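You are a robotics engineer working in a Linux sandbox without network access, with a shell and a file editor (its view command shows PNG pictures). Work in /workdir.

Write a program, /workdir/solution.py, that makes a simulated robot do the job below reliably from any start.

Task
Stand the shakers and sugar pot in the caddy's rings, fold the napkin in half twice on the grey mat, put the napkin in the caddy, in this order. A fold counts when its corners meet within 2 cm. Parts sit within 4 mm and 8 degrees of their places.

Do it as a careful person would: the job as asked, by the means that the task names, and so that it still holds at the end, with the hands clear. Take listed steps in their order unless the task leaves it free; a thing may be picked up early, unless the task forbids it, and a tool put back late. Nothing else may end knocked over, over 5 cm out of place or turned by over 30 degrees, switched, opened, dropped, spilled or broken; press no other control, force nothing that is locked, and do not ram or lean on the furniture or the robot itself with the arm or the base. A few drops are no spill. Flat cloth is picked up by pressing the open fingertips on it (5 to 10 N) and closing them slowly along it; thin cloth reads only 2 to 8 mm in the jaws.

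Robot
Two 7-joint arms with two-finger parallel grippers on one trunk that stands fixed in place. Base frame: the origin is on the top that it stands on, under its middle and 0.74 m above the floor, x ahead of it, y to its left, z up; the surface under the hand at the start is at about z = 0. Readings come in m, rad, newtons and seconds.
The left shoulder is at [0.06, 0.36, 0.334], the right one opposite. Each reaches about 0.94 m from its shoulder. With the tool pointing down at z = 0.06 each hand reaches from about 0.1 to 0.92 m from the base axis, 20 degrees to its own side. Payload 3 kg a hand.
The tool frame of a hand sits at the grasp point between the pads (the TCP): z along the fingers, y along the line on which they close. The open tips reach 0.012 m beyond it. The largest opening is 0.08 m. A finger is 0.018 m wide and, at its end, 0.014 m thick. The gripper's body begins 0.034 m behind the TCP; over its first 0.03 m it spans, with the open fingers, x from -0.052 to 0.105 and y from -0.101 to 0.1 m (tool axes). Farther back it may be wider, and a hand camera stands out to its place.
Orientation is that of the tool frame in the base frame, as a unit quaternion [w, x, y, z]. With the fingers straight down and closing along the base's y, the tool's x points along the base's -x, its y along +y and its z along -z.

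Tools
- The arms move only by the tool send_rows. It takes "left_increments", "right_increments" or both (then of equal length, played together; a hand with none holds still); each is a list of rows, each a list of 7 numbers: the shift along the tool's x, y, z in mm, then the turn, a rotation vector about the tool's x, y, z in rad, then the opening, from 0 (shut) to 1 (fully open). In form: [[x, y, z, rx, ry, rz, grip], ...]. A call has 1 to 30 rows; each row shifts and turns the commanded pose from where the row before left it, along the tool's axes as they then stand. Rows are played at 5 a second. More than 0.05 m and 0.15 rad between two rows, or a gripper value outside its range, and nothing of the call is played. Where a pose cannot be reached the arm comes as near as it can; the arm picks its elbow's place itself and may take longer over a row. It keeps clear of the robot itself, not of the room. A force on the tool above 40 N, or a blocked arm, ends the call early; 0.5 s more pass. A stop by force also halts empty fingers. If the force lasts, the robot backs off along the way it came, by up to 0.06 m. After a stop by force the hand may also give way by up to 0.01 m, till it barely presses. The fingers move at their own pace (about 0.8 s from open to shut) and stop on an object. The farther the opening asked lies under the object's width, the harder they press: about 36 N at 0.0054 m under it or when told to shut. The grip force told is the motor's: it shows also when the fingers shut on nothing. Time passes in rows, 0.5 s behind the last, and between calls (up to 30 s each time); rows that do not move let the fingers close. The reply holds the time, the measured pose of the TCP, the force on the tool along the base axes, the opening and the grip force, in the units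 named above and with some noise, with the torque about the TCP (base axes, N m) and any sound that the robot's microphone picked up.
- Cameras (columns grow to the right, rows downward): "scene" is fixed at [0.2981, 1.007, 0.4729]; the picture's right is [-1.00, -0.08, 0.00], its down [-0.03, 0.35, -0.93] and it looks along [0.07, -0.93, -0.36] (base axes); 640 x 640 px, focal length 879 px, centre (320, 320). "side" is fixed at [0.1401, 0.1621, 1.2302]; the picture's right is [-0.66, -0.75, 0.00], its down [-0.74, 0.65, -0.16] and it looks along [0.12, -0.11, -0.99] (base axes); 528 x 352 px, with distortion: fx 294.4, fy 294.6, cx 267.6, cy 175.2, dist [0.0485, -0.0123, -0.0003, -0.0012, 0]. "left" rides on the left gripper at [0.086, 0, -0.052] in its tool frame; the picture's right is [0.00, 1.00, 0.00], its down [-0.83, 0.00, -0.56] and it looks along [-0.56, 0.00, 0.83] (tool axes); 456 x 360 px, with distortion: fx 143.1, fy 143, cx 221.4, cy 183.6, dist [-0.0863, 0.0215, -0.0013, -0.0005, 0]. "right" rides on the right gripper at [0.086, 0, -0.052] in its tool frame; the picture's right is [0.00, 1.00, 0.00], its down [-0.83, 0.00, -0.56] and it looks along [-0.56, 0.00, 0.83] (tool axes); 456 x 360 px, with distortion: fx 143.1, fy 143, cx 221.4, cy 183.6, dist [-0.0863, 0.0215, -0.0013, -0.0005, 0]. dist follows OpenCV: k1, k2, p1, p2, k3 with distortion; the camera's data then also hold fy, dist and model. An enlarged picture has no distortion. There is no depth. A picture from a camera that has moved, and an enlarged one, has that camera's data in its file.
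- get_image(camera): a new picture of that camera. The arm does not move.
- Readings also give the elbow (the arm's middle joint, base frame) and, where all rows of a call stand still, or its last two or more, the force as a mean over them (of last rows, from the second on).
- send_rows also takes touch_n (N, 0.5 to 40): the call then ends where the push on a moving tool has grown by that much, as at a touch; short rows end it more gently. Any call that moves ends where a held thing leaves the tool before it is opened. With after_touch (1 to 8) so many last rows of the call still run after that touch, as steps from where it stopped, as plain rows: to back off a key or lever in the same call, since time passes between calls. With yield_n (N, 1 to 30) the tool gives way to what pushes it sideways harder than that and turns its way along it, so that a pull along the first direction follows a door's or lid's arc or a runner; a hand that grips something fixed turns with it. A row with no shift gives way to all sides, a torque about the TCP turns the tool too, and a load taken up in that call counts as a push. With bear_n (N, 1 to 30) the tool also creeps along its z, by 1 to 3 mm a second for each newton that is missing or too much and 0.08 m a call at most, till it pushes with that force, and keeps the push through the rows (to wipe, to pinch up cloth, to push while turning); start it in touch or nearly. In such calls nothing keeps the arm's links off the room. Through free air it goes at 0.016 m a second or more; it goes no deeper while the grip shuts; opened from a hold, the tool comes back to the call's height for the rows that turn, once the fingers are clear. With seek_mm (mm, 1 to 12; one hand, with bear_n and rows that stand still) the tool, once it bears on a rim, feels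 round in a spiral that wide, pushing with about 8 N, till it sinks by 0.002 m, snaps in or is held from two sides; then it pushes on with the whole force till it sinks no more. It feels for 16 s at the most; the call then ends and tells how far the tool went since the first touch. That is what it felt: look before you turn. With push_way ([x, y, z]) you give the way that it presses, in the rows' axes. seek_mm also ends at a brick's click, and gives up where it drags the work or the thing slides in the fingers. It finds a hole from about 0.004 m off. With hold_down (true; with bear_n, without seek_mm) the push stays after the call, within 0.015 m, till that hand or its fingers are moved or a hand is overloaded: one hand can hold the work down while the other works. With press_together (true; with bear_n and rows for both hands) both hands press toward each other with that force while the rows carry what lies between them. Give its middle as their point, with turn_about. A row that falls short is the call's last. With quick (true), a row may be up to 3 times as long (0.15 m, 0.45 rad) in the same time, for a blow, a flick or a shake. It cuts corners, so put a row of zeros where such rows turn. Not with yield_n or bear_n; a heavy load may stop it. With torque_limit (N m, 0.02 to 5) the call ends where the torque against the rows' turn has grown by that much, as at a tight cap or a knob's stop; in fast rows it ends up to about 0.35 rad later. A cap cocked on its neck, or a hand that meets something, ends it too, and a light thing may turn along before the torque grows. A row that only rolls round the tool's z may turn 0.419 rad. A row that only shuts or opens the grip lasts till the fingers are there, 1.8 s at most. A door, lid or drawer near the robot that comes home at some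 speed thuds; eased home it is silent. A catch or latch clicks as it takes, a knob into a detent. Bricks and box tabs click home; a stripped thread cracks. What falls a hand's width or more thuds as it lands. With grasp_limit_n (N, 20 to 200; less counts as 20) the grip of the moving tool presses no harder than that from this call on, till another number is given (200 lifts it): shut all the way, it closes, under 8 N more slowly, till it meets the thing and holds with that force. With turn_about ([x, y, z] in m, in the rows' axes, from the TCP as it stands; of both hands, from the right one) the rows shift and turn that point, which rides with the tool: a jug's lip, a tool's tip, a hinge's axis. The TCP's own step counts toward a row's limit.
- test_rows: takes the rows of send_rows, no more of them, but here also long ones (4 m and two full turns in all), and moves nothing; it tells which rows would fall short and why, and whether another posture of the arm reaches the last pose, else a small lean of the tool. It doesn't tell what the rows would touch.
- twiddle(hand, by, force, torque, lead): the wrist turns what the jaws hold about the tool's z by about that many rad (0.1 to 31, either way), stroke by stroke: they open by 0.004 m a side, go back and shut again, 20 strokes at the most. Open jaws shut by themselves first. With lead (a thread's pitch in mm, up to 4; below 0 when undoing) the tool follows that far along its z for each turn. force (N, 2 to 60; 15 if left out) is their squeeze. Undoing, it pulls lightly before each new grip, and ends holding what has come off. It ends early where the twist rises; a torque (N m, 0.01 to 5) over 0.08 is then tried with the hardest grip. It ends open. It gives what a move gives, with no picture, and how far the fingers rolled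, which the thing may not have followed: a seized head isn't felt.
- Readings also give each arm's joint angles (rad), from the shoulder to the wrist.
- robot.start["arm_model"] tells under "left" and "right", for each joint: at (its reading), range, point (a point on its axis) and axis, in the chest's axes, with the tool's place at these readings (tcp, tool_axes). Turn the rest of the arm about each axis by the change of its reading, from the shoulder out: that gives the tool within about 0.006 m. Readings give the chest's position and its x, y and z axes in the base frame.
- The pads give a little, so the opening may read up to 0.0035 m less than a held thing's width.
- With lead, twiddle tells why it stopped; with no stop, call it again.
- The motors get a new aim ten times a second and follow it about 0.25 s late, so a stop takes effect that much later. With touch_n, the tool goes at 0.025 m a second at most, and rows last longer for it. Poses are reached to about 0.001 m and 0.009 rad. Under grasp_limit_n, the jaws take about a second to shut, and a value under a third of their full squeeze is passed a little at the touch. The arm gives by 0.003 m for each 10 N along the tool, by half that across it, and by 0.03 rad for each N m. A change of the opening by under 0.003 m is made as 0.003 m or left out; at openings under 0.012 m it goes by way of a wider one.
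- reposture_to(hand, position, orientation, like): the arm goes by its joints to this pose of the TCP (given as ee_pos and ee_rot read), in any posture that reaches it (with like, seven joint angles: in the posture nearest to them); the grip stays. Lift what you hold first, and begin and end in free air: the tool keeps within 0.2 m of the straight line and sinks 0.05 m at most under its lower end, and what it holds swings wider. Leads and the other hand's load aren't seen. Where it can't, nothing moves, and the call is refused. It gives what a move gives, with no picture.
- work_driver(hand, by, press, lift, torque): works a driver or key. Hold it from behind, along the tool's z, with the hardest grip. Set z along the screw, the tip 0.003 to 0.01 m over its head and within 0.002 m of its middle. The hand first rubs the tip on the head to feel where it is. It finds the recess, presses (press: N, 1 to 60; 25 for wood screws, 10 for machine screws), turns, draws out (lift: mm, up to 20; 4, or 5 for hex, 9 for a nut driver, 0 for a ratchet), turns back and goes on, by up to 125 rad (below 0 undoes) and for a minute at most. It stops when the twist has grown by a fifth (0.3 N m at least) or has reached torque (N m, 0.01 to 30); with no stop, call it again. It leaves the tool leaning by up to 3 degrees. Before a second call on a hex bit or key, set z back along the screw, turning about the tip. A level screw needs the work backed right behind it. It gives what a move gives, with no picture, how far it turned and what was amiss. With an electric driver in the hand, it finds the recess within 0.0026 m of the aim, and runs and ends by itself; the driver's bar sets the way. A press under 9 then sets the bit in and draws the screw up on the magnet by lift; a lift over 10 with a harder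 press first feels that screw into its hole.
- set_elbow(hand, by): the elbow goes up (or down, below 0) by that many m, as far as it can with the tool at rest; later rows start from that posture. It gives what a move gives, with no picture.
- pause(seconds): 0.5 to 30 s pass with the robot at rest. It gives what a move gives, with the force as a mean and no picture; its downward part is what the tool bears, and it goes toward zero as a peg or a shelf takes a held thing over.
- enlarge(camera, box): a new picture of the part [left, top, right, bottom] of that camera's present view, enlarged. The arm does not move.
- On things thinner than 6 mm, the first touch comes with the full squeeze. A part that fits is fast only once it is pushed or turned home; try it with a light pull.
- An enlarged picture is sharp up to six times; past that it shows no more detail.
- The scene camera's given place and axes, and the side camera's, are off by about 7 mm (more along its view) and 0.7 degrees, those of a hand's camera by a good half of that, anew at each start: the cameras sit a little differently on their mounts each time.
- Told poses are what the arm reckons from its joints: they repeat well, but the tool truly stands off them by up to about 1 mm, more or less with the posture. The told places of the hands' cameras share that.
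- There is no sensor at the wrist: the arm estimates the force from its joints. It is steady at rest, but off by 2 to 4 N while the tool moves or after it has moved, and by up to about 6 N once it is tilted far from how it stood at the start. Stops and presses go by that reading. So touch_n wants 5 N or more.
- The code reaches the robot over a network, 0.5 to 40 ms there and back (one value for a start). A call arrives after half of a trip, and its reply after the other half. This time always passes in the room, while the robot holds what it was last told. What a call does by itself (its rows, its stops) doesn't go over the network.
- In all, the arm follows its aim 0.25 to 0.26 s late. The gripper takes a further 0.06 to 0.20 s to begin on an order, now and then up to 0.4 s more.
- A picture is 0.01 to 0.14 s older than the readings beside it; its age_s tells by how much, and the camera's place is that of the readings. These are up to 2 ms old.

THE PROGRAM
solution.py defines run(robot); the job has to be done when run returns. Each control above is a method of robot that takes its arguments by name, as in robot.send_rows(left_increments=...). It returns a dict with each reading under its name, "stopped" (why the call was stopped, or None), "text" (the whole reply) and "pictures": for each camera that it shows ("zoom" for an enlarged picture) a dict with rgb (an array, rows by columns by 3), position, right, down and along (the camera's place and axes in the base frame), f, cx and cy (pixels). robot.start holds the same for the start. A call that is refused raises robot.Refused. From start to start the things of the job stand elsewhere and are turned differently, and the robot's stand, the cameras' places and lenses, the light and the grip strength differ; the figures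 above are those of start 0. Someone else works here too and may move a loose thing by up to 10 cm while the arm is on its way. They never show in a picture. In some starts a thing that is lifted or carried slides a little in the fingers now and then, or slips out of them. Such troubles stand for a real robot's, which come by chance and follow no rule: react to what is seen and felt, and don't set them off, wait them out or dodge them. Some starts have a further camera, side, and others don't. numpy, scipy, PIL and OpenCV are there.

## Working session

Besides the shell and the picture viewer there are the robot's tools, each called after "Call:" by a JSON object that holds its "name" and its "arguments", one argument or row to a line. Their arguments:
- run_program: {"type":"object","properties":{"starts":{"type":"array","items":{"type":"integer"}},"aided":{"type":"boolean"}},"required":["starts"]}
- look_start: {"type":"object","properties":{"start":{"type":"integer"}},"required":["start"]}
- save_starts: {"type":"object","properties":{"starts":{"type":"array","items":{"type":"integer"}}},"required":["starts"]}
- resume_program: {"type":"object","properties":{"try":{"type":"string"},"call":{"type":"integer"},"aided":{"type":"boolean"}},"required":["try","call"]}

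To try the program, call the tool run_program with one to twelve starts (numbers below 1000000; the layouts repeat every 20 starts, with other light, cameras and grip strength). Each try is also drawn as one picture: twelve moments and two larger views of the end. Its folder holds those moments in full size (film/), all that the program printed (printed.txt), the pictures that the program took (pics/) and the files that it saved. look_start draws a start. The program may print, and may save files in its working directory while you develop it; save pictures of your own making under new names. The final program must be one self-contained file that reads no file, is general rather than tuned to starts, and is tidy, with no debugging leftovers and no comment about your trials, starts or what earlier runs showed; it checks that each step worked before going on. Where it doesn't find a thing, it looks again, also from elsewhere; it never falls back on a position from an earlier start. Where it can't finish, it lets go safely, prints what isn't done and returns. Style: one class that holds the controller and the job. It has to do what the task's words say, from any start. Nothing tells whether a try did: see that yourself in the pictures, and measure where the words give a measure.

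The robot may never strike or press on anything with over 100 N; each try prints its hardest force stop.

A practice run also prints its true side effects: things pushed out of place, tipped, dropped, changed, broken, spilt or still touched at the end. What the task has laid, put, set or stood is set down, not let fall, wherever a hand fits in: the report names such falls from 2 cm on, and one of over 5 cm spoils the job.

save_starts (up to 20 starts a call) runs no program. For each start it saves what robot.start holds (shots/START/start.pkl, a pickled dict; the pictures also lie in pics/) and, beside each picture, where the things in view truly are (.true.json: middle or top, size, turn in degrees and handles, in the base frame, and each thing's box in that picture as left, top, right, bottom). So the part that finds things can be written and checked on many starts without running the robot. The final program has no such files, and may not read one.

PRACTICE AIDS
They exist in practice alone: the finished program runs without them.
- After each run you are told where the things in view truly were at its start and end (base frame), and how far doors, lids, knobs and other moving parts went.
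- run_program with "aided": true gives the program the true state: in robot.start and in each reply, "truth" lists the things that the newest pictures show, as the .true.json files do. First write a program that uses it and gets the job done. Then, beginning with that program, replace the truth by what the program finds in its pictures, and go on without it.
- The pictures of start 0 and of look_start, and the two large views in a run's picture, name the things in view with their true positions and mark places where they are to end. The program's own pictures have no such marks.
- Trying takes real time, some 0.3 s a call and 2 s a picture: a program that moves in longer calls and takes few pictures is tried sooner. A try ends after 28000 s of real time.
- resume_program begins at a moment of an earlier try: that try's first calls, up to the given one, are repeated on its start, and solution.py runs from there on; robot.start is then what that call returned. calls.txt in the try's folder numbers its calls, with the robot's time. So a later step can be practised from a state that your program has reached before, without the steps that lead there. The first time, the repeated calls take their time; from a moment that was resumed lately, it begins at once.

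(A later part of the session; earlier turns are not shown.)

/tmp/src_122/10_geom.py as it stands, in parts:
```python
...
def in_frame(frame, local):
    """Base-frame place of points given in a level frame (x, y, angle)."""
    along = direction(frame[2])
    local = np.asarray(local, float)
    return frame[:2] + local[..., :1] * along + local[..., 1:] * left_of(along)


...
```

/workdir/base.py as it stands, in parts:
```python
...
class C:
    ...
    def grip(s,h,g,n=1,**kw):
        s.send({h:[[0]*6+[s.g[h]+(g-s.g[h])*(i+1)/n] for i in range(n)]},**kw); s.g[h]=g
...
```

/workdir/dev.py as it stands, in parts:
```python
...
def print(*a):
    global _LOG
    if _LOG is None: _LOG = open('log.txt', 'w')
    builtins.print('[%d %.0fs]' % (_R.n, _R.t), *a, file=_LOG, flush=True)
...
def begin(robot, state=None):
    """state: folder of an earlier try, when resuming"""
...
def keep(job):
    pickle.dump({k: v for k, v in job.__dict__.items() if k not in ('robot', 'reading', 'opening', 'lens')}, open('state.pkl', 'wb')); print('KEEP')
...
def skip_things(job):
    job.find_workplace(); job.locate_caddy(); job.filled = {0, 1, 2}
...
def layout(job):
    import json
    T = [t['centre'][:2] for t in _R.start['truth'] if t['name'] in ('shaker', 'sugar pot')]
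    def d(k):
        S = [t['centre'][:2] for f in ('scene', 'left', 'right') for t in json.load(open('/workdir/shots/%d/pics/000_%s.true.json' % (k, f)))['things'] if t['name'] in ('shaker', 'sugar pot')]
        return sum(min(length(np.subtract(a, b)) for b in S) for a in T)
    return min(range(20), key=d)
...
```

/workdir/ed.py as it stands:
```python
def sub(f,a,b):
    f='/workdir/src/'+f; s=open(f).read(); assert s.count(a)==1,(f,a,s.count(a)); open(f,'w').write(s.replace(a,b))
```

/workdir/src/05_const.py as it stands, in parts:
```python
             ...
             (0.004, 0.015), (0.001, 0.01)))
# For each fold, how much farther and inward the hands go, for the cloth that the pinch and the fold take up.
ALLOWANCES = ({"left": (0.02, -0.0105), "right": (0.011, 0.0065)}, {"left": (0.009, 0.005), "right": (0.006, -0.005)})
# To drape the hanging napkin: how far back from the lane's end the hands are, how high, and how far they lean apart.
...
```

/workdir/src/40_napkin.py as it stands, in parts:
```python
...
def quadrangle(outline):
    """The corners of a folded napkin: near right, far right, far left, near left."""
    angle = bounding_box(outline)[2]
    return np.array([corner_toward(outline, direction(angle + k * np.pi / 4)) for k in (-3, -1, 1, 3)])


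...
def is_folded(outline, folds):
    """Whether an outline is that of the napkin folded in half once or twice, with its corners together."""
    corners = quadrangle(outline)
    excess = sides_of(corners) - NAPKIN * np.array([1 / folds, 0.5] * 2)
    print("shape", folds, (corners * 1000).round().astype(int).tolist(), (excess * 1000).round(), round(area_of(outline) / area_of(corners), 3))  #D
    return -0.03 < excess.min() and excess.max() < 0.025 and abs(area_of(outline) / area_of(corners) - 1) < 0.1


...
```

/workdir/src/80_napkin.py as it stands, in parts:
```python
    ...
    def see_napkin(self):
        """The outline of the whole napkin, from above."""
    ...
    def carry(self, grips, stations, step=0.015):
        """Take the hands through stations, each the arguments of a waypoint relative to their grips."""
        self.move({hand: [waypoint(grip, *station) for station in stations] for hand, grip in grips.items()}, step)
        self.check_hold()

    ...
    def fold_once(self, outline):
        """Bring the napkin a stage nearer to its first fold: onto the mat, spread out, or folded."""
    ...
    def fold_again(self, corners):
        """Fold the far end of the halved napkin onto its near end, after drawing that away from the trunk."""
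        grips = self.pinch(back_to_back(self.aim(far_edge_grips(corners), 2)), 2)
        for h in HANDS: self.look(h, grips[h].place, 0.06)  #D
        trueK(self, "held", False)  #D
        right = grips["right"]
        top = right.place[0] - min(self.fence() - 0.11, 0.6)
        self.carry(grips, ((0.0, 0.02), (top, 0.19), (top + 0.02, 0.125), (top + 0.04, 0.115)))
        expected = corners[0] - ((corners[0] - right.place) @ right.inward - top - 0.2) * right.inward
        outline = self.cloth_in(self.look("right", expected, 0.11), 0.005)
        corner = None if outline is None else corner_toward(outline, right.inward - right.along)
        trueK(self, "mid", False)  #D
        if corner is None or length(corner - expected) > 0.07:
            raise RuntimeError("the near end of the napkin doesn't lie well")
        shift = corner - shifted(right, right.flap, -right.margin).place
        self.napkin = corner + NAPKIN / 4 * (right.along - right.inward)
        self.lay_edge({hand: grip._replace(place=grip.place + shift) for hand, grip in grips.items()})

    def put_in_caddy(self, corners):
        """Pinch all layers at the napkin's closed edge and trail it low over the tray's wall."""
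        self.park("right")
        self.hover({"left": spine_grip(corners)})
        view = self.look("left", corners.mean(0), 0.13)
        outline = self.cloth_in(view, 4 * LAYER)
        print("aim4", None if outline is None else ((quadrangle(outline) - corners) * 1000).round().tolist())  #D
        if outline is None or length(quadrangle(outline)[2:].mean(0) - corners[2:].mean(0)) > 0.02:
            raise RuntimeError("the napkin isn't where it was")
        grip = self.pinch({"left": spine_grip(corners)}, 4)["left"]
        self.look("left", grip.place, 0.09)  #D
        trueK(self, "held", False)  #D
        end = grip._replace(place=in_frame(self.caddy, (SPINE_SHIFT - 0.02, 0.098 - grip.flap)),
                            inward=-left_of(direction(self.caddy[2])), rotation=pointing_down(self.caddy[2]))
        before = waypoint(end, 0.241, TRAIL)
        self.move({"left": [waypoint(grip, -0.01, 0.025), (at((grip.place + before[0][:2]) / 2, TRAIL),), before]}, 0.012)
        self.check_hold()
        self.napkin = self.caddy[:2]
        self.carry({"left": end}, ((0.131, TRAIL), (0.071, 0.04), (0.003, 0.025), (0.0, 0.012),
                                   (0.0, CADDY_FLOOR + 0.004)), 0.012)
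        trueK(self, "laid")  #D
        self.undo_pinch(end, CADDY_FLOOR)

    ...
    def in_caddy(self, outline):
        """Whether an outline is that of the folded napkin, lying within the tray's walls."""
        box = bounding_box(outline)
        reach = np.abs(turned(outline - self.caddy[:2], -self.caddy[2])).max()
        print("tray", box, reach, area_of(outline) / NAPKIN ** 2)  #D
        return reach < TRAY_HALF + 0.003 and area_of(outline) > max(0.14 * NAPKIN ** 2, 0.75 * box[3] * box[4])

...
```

```bash
cd /workdir; python3 s12.py 131; python3 s15.py 131; python3 s14.py 131; grep -h "w pinch" runs/131*/log.txt | awk '{print $5,$6}' | paste - - - 
```

```text
20 n3 F1 13,25 |(-11 -5 0)(2 -12 4)(-3 -4 1) 15 w33 |(-15 -1 0)(-2 -6 6)(-8 9 1) 16
21 n3 F1 11,14 |(-8 -6 0)(-26 10 0)(-2 -8 13) 32 w36 |(-11 -2 0)(-29 9 0)(-16 -4 12) 30
22 n3 F1 9,15 |(-8 -2 0)(-6 -2 12)(7 -7 14) 21 w62 |(-11 8 0)(-11 9 10)(0 4 11) 17
23 n2 F1 13,15 |(-8 -7 0)(-6 -4 1)(0 -7 6) 10 w39 |(-11 -2 0)(-8 1 1)(-5 -1 6) 11
24 n3 F1 11,17 |(-9 -3 0)(-6 -4 1)(2 -9 12) 17 w99 |(-16 11 0)(-14 10 1)(-9 3 11) 19
25 n3 F1 12,12 |(-11 -5 0)(-20 -2 11)(-4 -9 2) 22 w28 |(-13 0 -1)(-23 3 10)(-9 -3 8) 25
26 n3 F1 13,16 |(-11 -5 0)(-11 -3 1)(-2 -5 13) 15 w37 |(-14 -1 0)(-13 2 1)(-5 5 9) 14
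27 n2 F1 11,11 |(-9 -7 0)(-9 -11 1)(-2 -9 12) 15 w32 |(-12 -1 0)(-13 -5 0)(-8 -1 4) 13
28 n3 F1 13,14 |(-13 -10 0)(-10 -8 1)(4 -9 14) 22 w25 |(-16 2 0)(-15 5 1)(-6 12 17) 22
29 n3 F1 11,14 |(-9 -7 1)(0 -8 10)(0 -7 11) 13 w46 |(-11 -3 0)(-13 -1 6)(-7 1 6) 14
30 n3 F1 11,7 |(-7 -5 0)(4 0 9)(12 -3 3) 19 w53 |(-10 5 1)(-2 17 8)(5 16 4) 18
31 n3 F1 13,15 |(-10 -5 0)(-7 -5 1)(0 -8 14) 17 w34 |(-17 7 0)(-14 10 1)(-9 9 16) 20
131_20 A ( -3  -1)  P( -1   1)( -1   0)(  0   1)  C( -3   3)( -3   6)( -3  11)  R(  0   0)(  0   0)( -2   1) (490  46) rot
131_21 A ( -4  -1)  P( -1   1)(  0  -1)( -5  -2)  C( -2   3)( -3  -1)( -8   5)  R(  0   0)(  0   1)( -1   1) (500  46) rot
131_22 A (-10   4)  P( -1   0)(  0  -1)( -1  -2)  C( -2  11)( -5  13)( -4  14)  R(  0  -1)(  0  -1)( -2  -1) (491  31) rot
131_23 A (  2  -4)  P(  0   1)(  0   0)(  0   0)  C( -3   4)( -2   5)( -3   7)  R(  0   0)(  0   0)( -2  -1) (504  38) rot
131_24 A (  1  -6)  P(  0   0)(  1  -2)(  2  -4)  C( -7  14)( -9  17)(-13  16)  R(  0   0)(  0  -1)(  0   0) (505  35) rot
131_25 A ( -1  -2)  P(  0   1)(  0   0)(  0   0)  C( -1   4)( -4   6)( -5   4)  R( -1   0)(  1  -1)(  0   2) (537  14) rot
131_26 A ( -3   4)  P( -1   1)(  0   0)(  1  -1)  C( -2   3)( -2   6)( -3  11)  R(  0   0)(  0  -1)( -1   0) (500  34) rot
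131_27 A ( -2  -4)  P(  0   0)(  0  -1)(  0   0)  C( -3   6)( -4   7)( -5   7)  R(  0   0)(  0   0)( -1   1) (491  43) rot
131_28 A (  0   2)  P( -1   1)( -1   0)( -1  -2)  C( -1  11)( -3  13)( -7  21)  R( -1   0)( -1   0)( -2   2) (498  39) rot
131_29 A ( -2  -1)  P( -1   0)( -1   0)(  1   0)  C( -1   5)(-12   8)( -9   7)  R(  0  -1)(  0  -1)(  1   1) (498  40) rot
131_30 A (  0  -8)  P(  0   0)(  0  -1)(  0   0)  C( -3  10)( -6  18)( -6  20)  R(  0   0)(  0   0)( -1  -1) (490  24) rot
131_31 A (-11   5)  P( -1   3)( -1   2)(  0   2)  C( -5  10)( -5  13)( -5  16)  R( -1  -1)( -1   0)( -4  -1) (488  37) rot
[[-1.  1. -0. -0. -0. -1.]
 [-3.  7. -5.  9. -6. 12.]
 [-0. -0. -0. -0. -1.  0.]]
[[0. 1. 1. 1. 2. 2.]
 [2. 4. 3. 5. 3. 6.]
 [0. 0. 0. 1. 1. 1.]]
131 20 (-22  -1) (  2   8) ( 11   3) (  1  -1) ( -8   1) (  3   2) (  8  -6) (  3   2) (  2 -12) ( -3  -4)
131 21 ( -7  12) (  4   5) (  9   5) (  1  -1) (-11  -2) (  3   0) (-25  13) ( -1  -5) (-26  10) ( -2  -8)
131 22 ( -9  12) (  2   4) (  7   3) ( -1   0) ( -2  -1) (  6   2) (  5   2) ( 18  -3) ( -6  -2) (  7  -7)
131 23 (-15   5) ( -1   5) (  8   5) ( -1   2) (  0   0) (  4   1) (  6   2) ( 12  -1) ( -6  -4) (  0  -7)
131 24 (-11   8) (  3   4) (  8   3) ( -1   1) ( -2   1) (  5   2) (  5   2) ( 13  -3) ( -6  -4) (  2  -9)
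131 25 ( -9   7) (  2   3) ( 10   1) ( -1  -1) ( -3   0) (  4   1) ( -9   0) (  7  -7) (-20  -2) ( -4  -9)
131 26 (-11   5) (  4   4) ( 12   1) (  2  -4) ( -2  -4) (  3   2) (  2  -4) ( 11  -6) (-11  -3) ( -2  -5)
131 27 ( -7   3) (  1  11) ( 10   4) (  2  -2) (  0   0) (  5   1) (  6  -6) ( 13  -4) ( -9 -11) ( -2  -9)
131 28 (-12   1) (  0   1) (  9   3) (  1  -5) ( -9   0) (  4   2) ( -6  -3) (  8  -4) (-10  -8) (  4  -9)
131 29 (-10   5) (  2   3) (  6   4) (  0  -4) (-19   6) (  4   0) ( -9   2) ( -9   3) (  0  -8) (  0  -7)
131 30 ( -5  10) (  1   6) (  5   2) (  0   0) (-13   2) (  5   3) (  1   7) (  9   4) (  4   0) ( 12  -3)
131 31 (-10   7) (  3   4) (  9   1) ( -2  -2) ( -1   0) (  4   4) (  5   0) ( 12  -3) ( -7  -5) (  0  -8)
        C-aim     D-aim     Amid-P    Bmid-P   dA laid   dA end    C-P       D-P       C-A       D-A
mean   (-11   6) (  2   5) (  9   3) (  0  -1) ( -6   0) (  4   2) ( -1   1) (  8  -2) ( -8  -4) (  1  -7)
std    (  4   4) (  1   2) (  2   1) (  1   2) (  6   2) (  1   1) (  9   5) (  7   3) (  8   6) (  4   2)
[0.002, 0.0083]	[0.004, 0.0026]	[0.0033] 
[0.0022, 0.0022]	[0.0027, 0.0027]	[0.0036] 
[0.0022, 0.0023]	[0.0029, 0.0044]	[0.0062] 
[0.0023, 0.002]	[0.0027, 0.0027]	[0.0039] 
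[0.0022, 0.0022]	[0.0028, 0.0025]	[0.0099] 
[0.0021, 0.0021]	[0.0032, 0.0035]	[0.0028] 
[0.0023, 0.0023]	[0.0037, 0.0028]	[0.0037] 
[0.0024, 0.0021]	[0.0024, 0.0088]	[0.0032] 
[0.0019, 0.0022]	[0.0035, 0.0041]	[0.0025] 
[0.0023, 0.0023]	[0.0032, 0.003]	[0.0046] 
[0.0025, 0.0022]	[0.0025, 0.005]	[0.0053] 
[0.0022, 0.0022]	[0.0032, 0.0026]	[0.0034] 
```

```bash
cd /workdir && cat ov.py | head -30; python3 s13.py 131; head -3 s13.py; python3 ov.py 6 300 seen2 131
```

```text
from lib import *
import re
# ov.py cols cell tag[:k[:back]],.. runs : top-down views with contrast, grid every 50 mm
cols,cell=int(sys.argv[1]),float(sys.argv[2]); ims=[]
for run in sorted(sum([glob.glob('/workdir/runs/'+a) for a in sys.argv[4:]],[]),key=lambda d:(d[:17],int(d.split('start')[1]))):
    run=run.split('/')[-1]; L=open(f'/workdir/runs/{run}/log.txt').read().split('\n')
    for spec in sys.argv[3].split(','):
        tag,k,back=(spec.split(':')+['-1','1'][len(spec.split(':'))-1:])
        idx=[i for i,l in enumerate(L) if 'K '+tag in l]
        if not idx: continue
        n=[int(re.match(r'\[(\d+)',l).group(1)) for l in L[:idx[int(k)]] if '   pic ' in l][-int(back)]
        v=P(run,n); m=cloth_mask(v); o=outline_of(v,m,0.004); lo,hi=o.min(0)-0.012,o.max(0)+0.012
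        im=np.float32(top(v,lo,hi,cell,0.004)); g=np.log(im.mean(2)+5); M=np.float32(sample(np.float32(m),project(v,at(floor_grid(lo,hi,cell),0.004)))>.5)
        bl=cv2.GaussianBlur(g*M,(0,0),.012/cell)/(cv2.GaussianBlur(M,(0,0),.012/cell)+1e-6); im=np.uint8(np.clip(140+600*(g-bl),0,255)*M); im=np.dstack([im]*3)
        px=lambda p:(int(round((p[1]-lo[1])/cell)),int(round((p[0]-lo[0])/cell)))
        for t in v['picture'].get('truth') or []:
            if t['name']=='napkin':
                for j,p in enumerate(on_plane(v,project(v,np.array(t['own_corners'])),0.004)): cv2.circle(im,px(p),3,[(255,0,255),(255,0,0),(0,0,255),(0,200,0)][j],-1)
        for y in np.arange(-.6,.3,.05):
            for x in np.arange(.1,.7,.05): cv2.circle(im,px((x,y)),1,(0,255,255),-1)
        cv2.putText(im,run[9:]+':%d'%n,(3,12),0,.45,(255,255,0)); ims.append(im)
save(ims,cols)
131 20 s(-24 -9 0) h(9 -11 14) C(9 -28 10) m(-2 -12 16) l(6 -11 16) C(43 -5 37) s(5 -8 3) C(2 -12 4)
131 21 s(-11 7 6) h(1 17 28) C(1 -7 21) m(-2 17 28) l(-1 18 27) C(40 17 45) s(-24 18 -13) C(-26 10 0)
131 22 s(-11 8 7) h(1 5 4) C(5 -20 -13) m(1 5 5) l(2 6 4) C(40 4 13) s(-13 5 -2) C(-6 -2 12)
131 23 s(-14 0 7) h(-1 0 5) C(0 -17 2) m(-1 1 5) l(-1 0 5) C(32 5 28) s(-6 3 -5) C(-6 -4 1)
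131 24 s(-14 4 9) h(-12 -2 29) C(0 -22 14) m(-13 0 27) l(-11 2 27) C(31 -1 37) s(-8 5 -11) C(-6 -4 1)
131 25 s(-11 4 5) h(6 -2 0) C(5 -21 0) m(6 -2 0) l(5 -3 0) C(36 5 24) s(-16 7 9) C(-20 -2 11)
131 26 s(-15 1 7) h(-11 -4 29) C(1 -24 14) m(-15 -3 28) l(-18 -7 27) C(26 5 37) s(-9 2 -12) C(-11 -3 1)
131 27 s(-8 -8 0) h(-13 1 22) C(-3 -23 14) m(-19 3 23) l(-17 2 23) C(22 1 40) s(-7 -2 -11) C(-9 -11 1)
131 28 s(-12 0 8) h(-5 16 18) C(-6 -4 14) m(-6 16 17) l(-6 16 18) C(32 21 38) s(-14 1 -13) C(-10 -8 1)
131 29 s(-12 2 8) h(6 -3 5) C(6 -23 -2) m(5 -3 6) l(6 -3 6) C(60 -6 23) s(0 -1 -1) C(0 -8 10)
131 30 s(-6 4 -1) h(8 -2 7) C(10 -11 0) m(6 -3 8) l(4 -2 8) C(57 10 25) s(-8 3 6) C(4 0 9)
131 31 s(-13 3 7) h(-15 -8 28) C(-2 -24 13) m(-14 -1 28) l(-13 -1 27) C(28 1 37) s(-7 3 -13) C(-7 -5 1)
# s13.py runs: C-D through fold 2
import sys,glob,re,ast,numpy as np
f=lambda v:'(%d %d %d)'%tuple(np.round(v))Traceback (most recent call last):
  File "/workdir/ov.py", line 22, in <module>
    save(ims,cols)
    ~~~~^^^^^^^^^^
  File "/workdir/lib.py", line 9, in save
    h=max(i.shape[0] for i in ims); w=max(i.shape[1] for i in ims)
ValueError: max() iterable argument is empty
```

View /workdir/v/m.png

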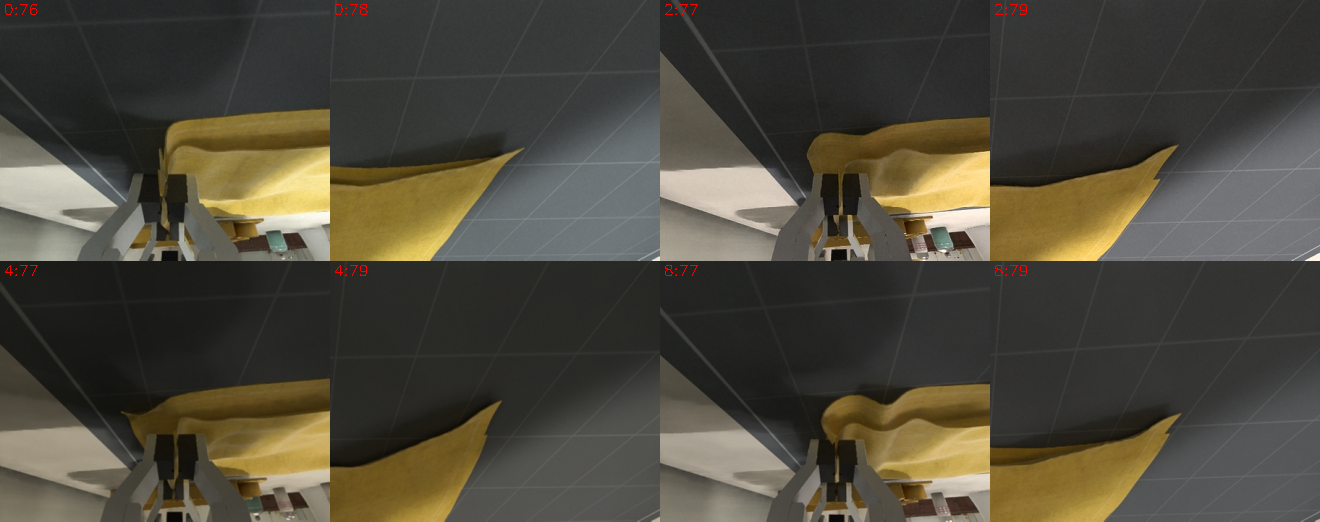

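```bash
cd /workdir && python3 ov.py 6 0.0008 seen2:0,seen2:1 '131_start2[1-5]' '131_start28' '131_start3*' 131_start20
```

```text
(no output)
```

View /workdir/v/m.png

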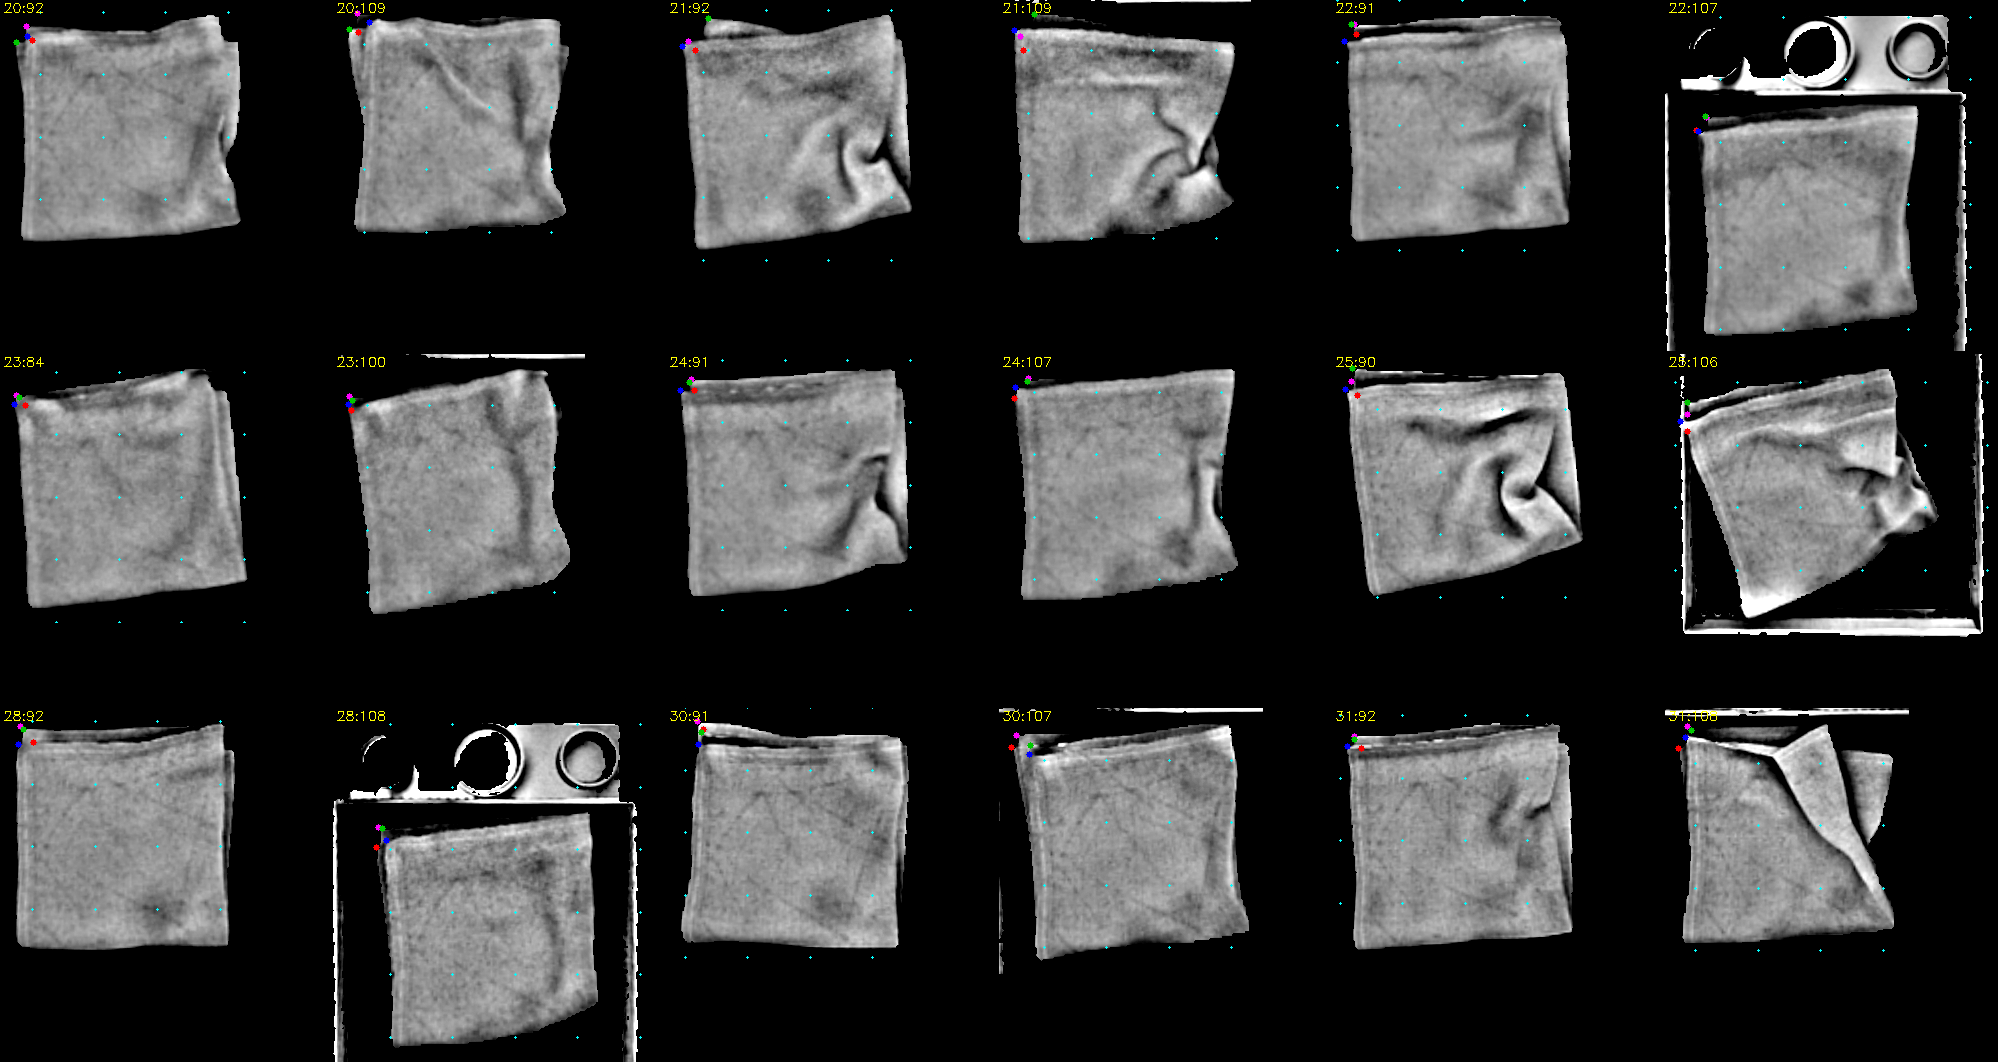

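```bash
cd /workdir && python3 ov.py 6 0.0011 seen1:0 '131_start*'; for s in 20 21 22 23 24 25 26 27 28 29 30 31; do echo $s $(grep "shape" runs/131_start$s/log.txt | cut -d' ' -f3- | tr -s ' '); done
```

```text
20 shape 1 [[254, -297], [599, -281], [604, -116], [257, -125]] [11. -3. 12. 4.] 0.941 shape 2 [[409, -322], [583, -315], [568, -138], [403, -157]] [ 7. 11. -1. -3.] 0.968
21 shape 1 [[258, -285], [602, -271], [607, -102], [263, -115]] [ 9. 1. 10. 2.] 0.939 shape 2 [[420, -316], [592, -307], [558, -134], [403, -148]] [ 5. 9. -11. 1.] 1.015
22 shape 1 [[258, -290], [601, -281], [609, -116], [264, -122]] [ 8. -2. 11. 2.] 0.949 shape 2 [[425, -290], [592, -289], [581, -115], [414, -119]] [ 0. 7. -0. 4.] 1.012
23 shape 1 [[257, -293], [604, -279], [607, -109], [262, -120]] [13. 3. 10. 5.] 0.922 shape 2 [[421, -283], [589, -273], [571, -100], [395, -126]] [ 0. 6. 10. -8.] 1.012
24 shape 1 [[256, -282], [599, -273], [605, -106], [262, -111]] [ 9. -0. 8. 3.] 0.939 shape 2 [[418, -284], [589, -278], [552, -103], [408, -109]] [ 3. 11. -23. 8.] 1.033
25 shape 1 [[259, -290], [603, -279], [610, -112], [265, -122]] [ 8. 0. 10. 1.] 0.938 shape 2 [[419, -323], [600, -307], [556, -136], [422, -152]] [ 14. 9. -33. 4.] 1.016
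26 shape 1 [[256, -280], [599, -267], [608, -100], [262, -110]] [ 9. 0. 11. 3.] 0.926 shape 2 [[414, -292], [583, -293], [578, -120], [402, -126]] [ 1. 5. 9. -1.] 0.99
27 shape 1 [[258, -294], [602, -286], [612, -117], [266, -125]] [ 9. 1. 12. 2.] 0.943 shape 2 [[427, -293], [594, -282], [581, -111], [404, -138]] [ 0. 4. 11. -11.] 1.031
28 shape 1 [[260, -292], [605, -273], [611, -106], [263, -121]] [11. -1. 14. 4.] 0.927 shape 2 [[407, -311], [580, -313], [579, -143], [404, -144]] [ 5. 3. 7. -1.] 1.002
29 shape 1 [[257, -289], [601, -275], [606, -108], [263, -118]] [10. 0. 9. 3.] 0.927 shape 2 [[408, -298], [578, -309], [586, -136], [412, -132]] [ 2. 6. 7. -2.] 0.97
30 shape 1 [[263, -280], [604, -275], [613, -107], [269, -113]] [5. 1. 9. 0.] 0.955 shape 2 [[409, -285], [585, -305], [595, -130], [423, -121]] [ 9. 8. 5. -3.] 0.965
31 shape 1 [[254, -291], [600, -280], [606, -112], [264, -120]] [11. 1. 7. 4.] 0.931 shape 2 [[419, -293], [586, -289], [577, -115], [409, -121]] [-1. 7. 1. 4.] 1.003
```

View /workdir/v/m.png

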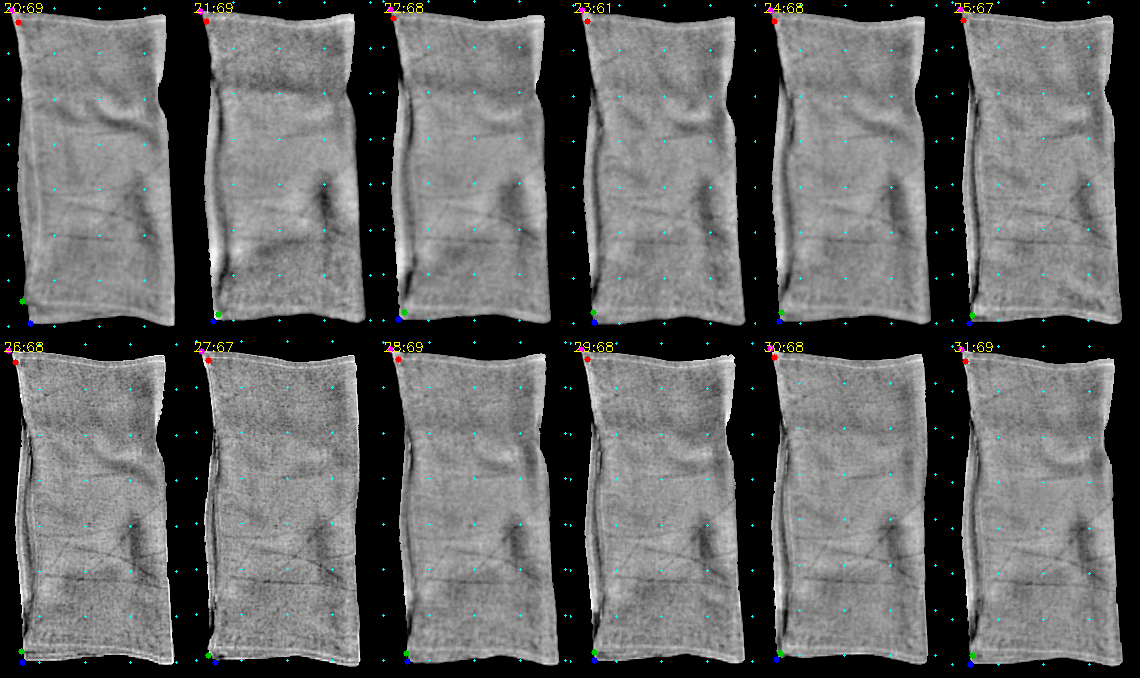

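```bash
cd /workdir && for d in runs/12[1-6]*; do echo ${d:5} $(grep -m1 "shape 2" $d/log.txt | sed 's/.*\]\] //' | tr -s ' '); done | awk '{printf "%s | ", $0} NR%4==0{print ""}'; cat sn.py | head -20; grep "pic " runs/131_start25/log.txt | tail -12
```

```text
121_start121 [-3. 4. -0. -0.] 1.014 | 121_start128 [ 8. 8. 8. -17.] 1.06 | 121_start133 | 121_start134 [ 3. 4. 5. -18.] 1.058 | 
121_start135 [ 10. 19. -6. -10.] 1.013 | 121_start136 [ 12. 10. 9. -14.] 1.036 | 121_start137 [-9. 15. -1. 10.] 0.984 | 121_start138 | 
121_start139 [-1. 6. -1. 1.] 1.003 | 121_start140 [-0. 7. -2. -6.] 1.028 | 121_start142 [ 1. 7. -3. -3.] 1.025 | 121_start143 [ 2. 7. -1. -4.] 1.009 | 
122_start0 [ 6. 8. 3. -3.] 1.022 | 122_start10 [ 6. 7. 5. -8.] 1.034 | 122_start11 [-0. 6. 1. -3.] 1.017 | 122_start13 [160. 121. 192. 73.] 1.009 | 
122_start2 [ 1. 5. 10. -13.] 1.036 | 122_start3 [ 6. 10. 10. -13.] 1.046 | 122_start4 [ 7. 6. 8. -12.] 1.05 | 122_start5 [ 1. 9. 0. -4.] 1.015 | 
122_start6 [ 0. 6. 4. -4.] 1.03 | 122_start7 [-3. 5. -2. 2.] 0.995 | 122_start8 [ 0. 5. 0. -3.] 1.008 | 122_start9 [ 11. 8. 7. -13.] 1.043 | 
123_start0 [ 1. 7. 3. -4.] 1.01 | 123_start10 [ 7. 5. 8. -14.] 1.022 | 123_start11 [ 14. 7. 11. -15.] 1.046 | 123_start13 [163. 102. 181. 111.] 0.959 | 
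123_start2 [ 11. 6. 2. -15.] 1.053 | 123_start3 [-1. 8. 2. -2.] 1.019 | 123_start4 [-1. 10. 6. -0.] 0.994 | 123_start5 [ 5. 9. 7. -22.] 1.082 | 
123_start6 [ 10. 5. -1. -12.] 1.052 | 123_start7 [ 5. 8. 5. -6.] 1.011 | 123_start8 [ 1. 7. 4. -18.] 1.058 | 123_start9 [ 11. 5. 14. -21.] 1.081 | 
124_start0 [ -2. 8. 5. -11.] 1.067 | 124_start10 [ 1. 3. -4. -0.] 1.017 | 124_start11 [-1. 6. 2. -5.] 1.017 | 124_start13 [166. 127. 173. 91.] 0.99 | 
124_start2 [ 6. 6. -24. 2.] 1.038 | 124_start3 [ 3. 7. -3. -7.] 1.045 | 124_start4 [ 1. 8. -4. -4.] 1.024 | 124_start5 [ 3. 6. -1. -5.] 1.029 | 
124_start6 [ 0. 7. -1. 1.] 0.995 | 124_start7 [ 6. 10. 1. -6.] 0.993 | 124_start8 [ 1. 4. -4. 1.] 1.015 | 124_start9 [ 0. 6. 0. -4.] 1.016 | 
125_start0 [ 4. 7. 1. -0.] 1.001 | 125_start13 | 125_start2 [ 0. 4. 3. -1.] 1.005 | 125_start3 [12. 4. 9. -0.] 0.992 | 
125_start4 [ 4. 8. 6. -2.] 0.981 | 125_start5 [ 6. -2. 4. 8.] 0.994 | 125_start6 [ 9. 8. 1. -1.] 0.96 | 125_start7 [ 3. 7. 13. -11.] 1.006 | 
126_start0 [ 1. 9. 11. -3.] 1.0 | 126_start10 [-8. 9. 9. -6.] 1.053 | 126_start11 [ 1. 7. 3. -1.] 0.996 | 126_start13 [-2. 5. 10. 2.] 0.986 | 
126_start2 [ 8. -3. 15. -15.] 1.013 | 126_start3 [ 1. 8. -12. 2.] 1.011 | 126_start4 [ 23. -6. -20. 11.] 1.023 | 126_start5 [-10. 2. -33. 6.] 1.036 | 
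126_start6 [-0. 5. 7. 2.] 0.987 | 126_start7 [ 3. 8. 7. -1.] 0.998 | 126_start8 [ 9. 9. -17. 1.] 1.079 | 126_start9 [ 4. 7. 14. -16.] 1.075 | 
from lib import *
import re
# sn.py cols size pattern runs : raw pictures whose log line matches
cols,size=int(sys.argv[1]),int(sys.argv[2]); ims=[]
for run in sorted(sum([glob.glob('/workdir/runs/'+a) for a in sys.argv[4:]],[]),key=lambda d:(d[:17],int(d.split('start')[1]))):
    for l in open(run+'/log.txt'):
        if '   pic ' in l and re.search(sys.argv[3],l):
            n=int(re.match(r'\[(\d+)',l).group(1)); im=pickle.load(open(run+'/p%03d.pkl'%n,'rb'))['rgb']
            im=cv2.resize(np.uint8(im),None,fx=size/im.shape[1],fy=size/im.shape[1],interpolation=cv2.INTER_AREA); cv2.putText(im,run.split('start')[1]+':%d'%n,(3,14),0,.5,(255,0,0)); ims.append(im)
save(ims,cols)
[49 89s]    pic left corners_near look
[50 89s]    pic right corners_near look
[67 132s]    pic right look_from_above look
[70 138s]    pic left aim look
[71 138s]    pic right aim look
[74 144s]    pic left fold_again look
[75 144s]    pic right fold_again look
[77 148s]    pic right fold_again look
[90 186s]    pic right look_from_above look
[95 195s]    pic left put_in_caddy look
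[98 202s]    pic left put_in_caddy look
[106 223s]    pic right look_from_above look
```

```bash
cd /workdir && python3 - <<'EOF'
from ed import sub
sub('80_napkin.py','''self.carry(grips, ((0.0, 0.02), (top, 0.19), (top + 0.02, 0.125), (top + 0.04, 0.115)))''','''self.carry(grips, ((0.0, 0.02), *((top + ahead, z) for ahead, z in RAISING)))''')
sub('05_const.py','''# For each fold, how much farther''','''# The way of the held edge before the second fold: how far back from the farthest place, and how high.
RAISING = ((0.0, 0.19), (0.02, 0.125), (0.04, 0.115))
# For each fold, how much farther''')
sub('80_napkin.py','in_frame(self.caddy, (SPINE_SHIFT - 0.02, 0.098 - grip.flap))','in_frame(self.caddy, (0.4 * SPINE_SHIFT - 0.005, 0.098 - grip.flap))')
sub('05_const.py','{"left": (0.009, 0.005), "right": (0.006, -0.005)}','{"left": (0.007, 0.005), "right": (0.004, -0.005)}')
EOF
cat > e.py <<'EOF'
def until(job, folds):
    for _ in range(7):
        job.last = o = job.see_napkin()
        if job.folds == folds: keep(job); return
        if job.folds: is_folded(o, 1); job.fold_again(quadrangle(o))
        else: job.fold_once(o)
@guarded
def run(robot):
    global SPINE_SHIFT, RAISING, LANDINGS
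    job = begin(robot); k = layout(job); print('VAR', k % 2, k // 2 % 2)
    SPINE_SHIFT = (0.012, -0.003)[k // 2 % 2]
    if k % 2: RAISING = ((-0.01, 0.16), (0.0, 0.135), (0.03, 0.12))
    LANDINGS = (LANDINGS[0], ((0.072, 0.1), (0.048, 0.073), (0.029, 0.043)) + LANDINGS[1][3:])
    skip_things(job); until(job, 2); is_folded(job.last, 2); o = job.last
    job.put_in_caddy(quadrangle(o)); o = job.see_napkin(); job.in_caddy(o); keep(job)
EOF
sh mk.sh
```

```text
(no output)
```

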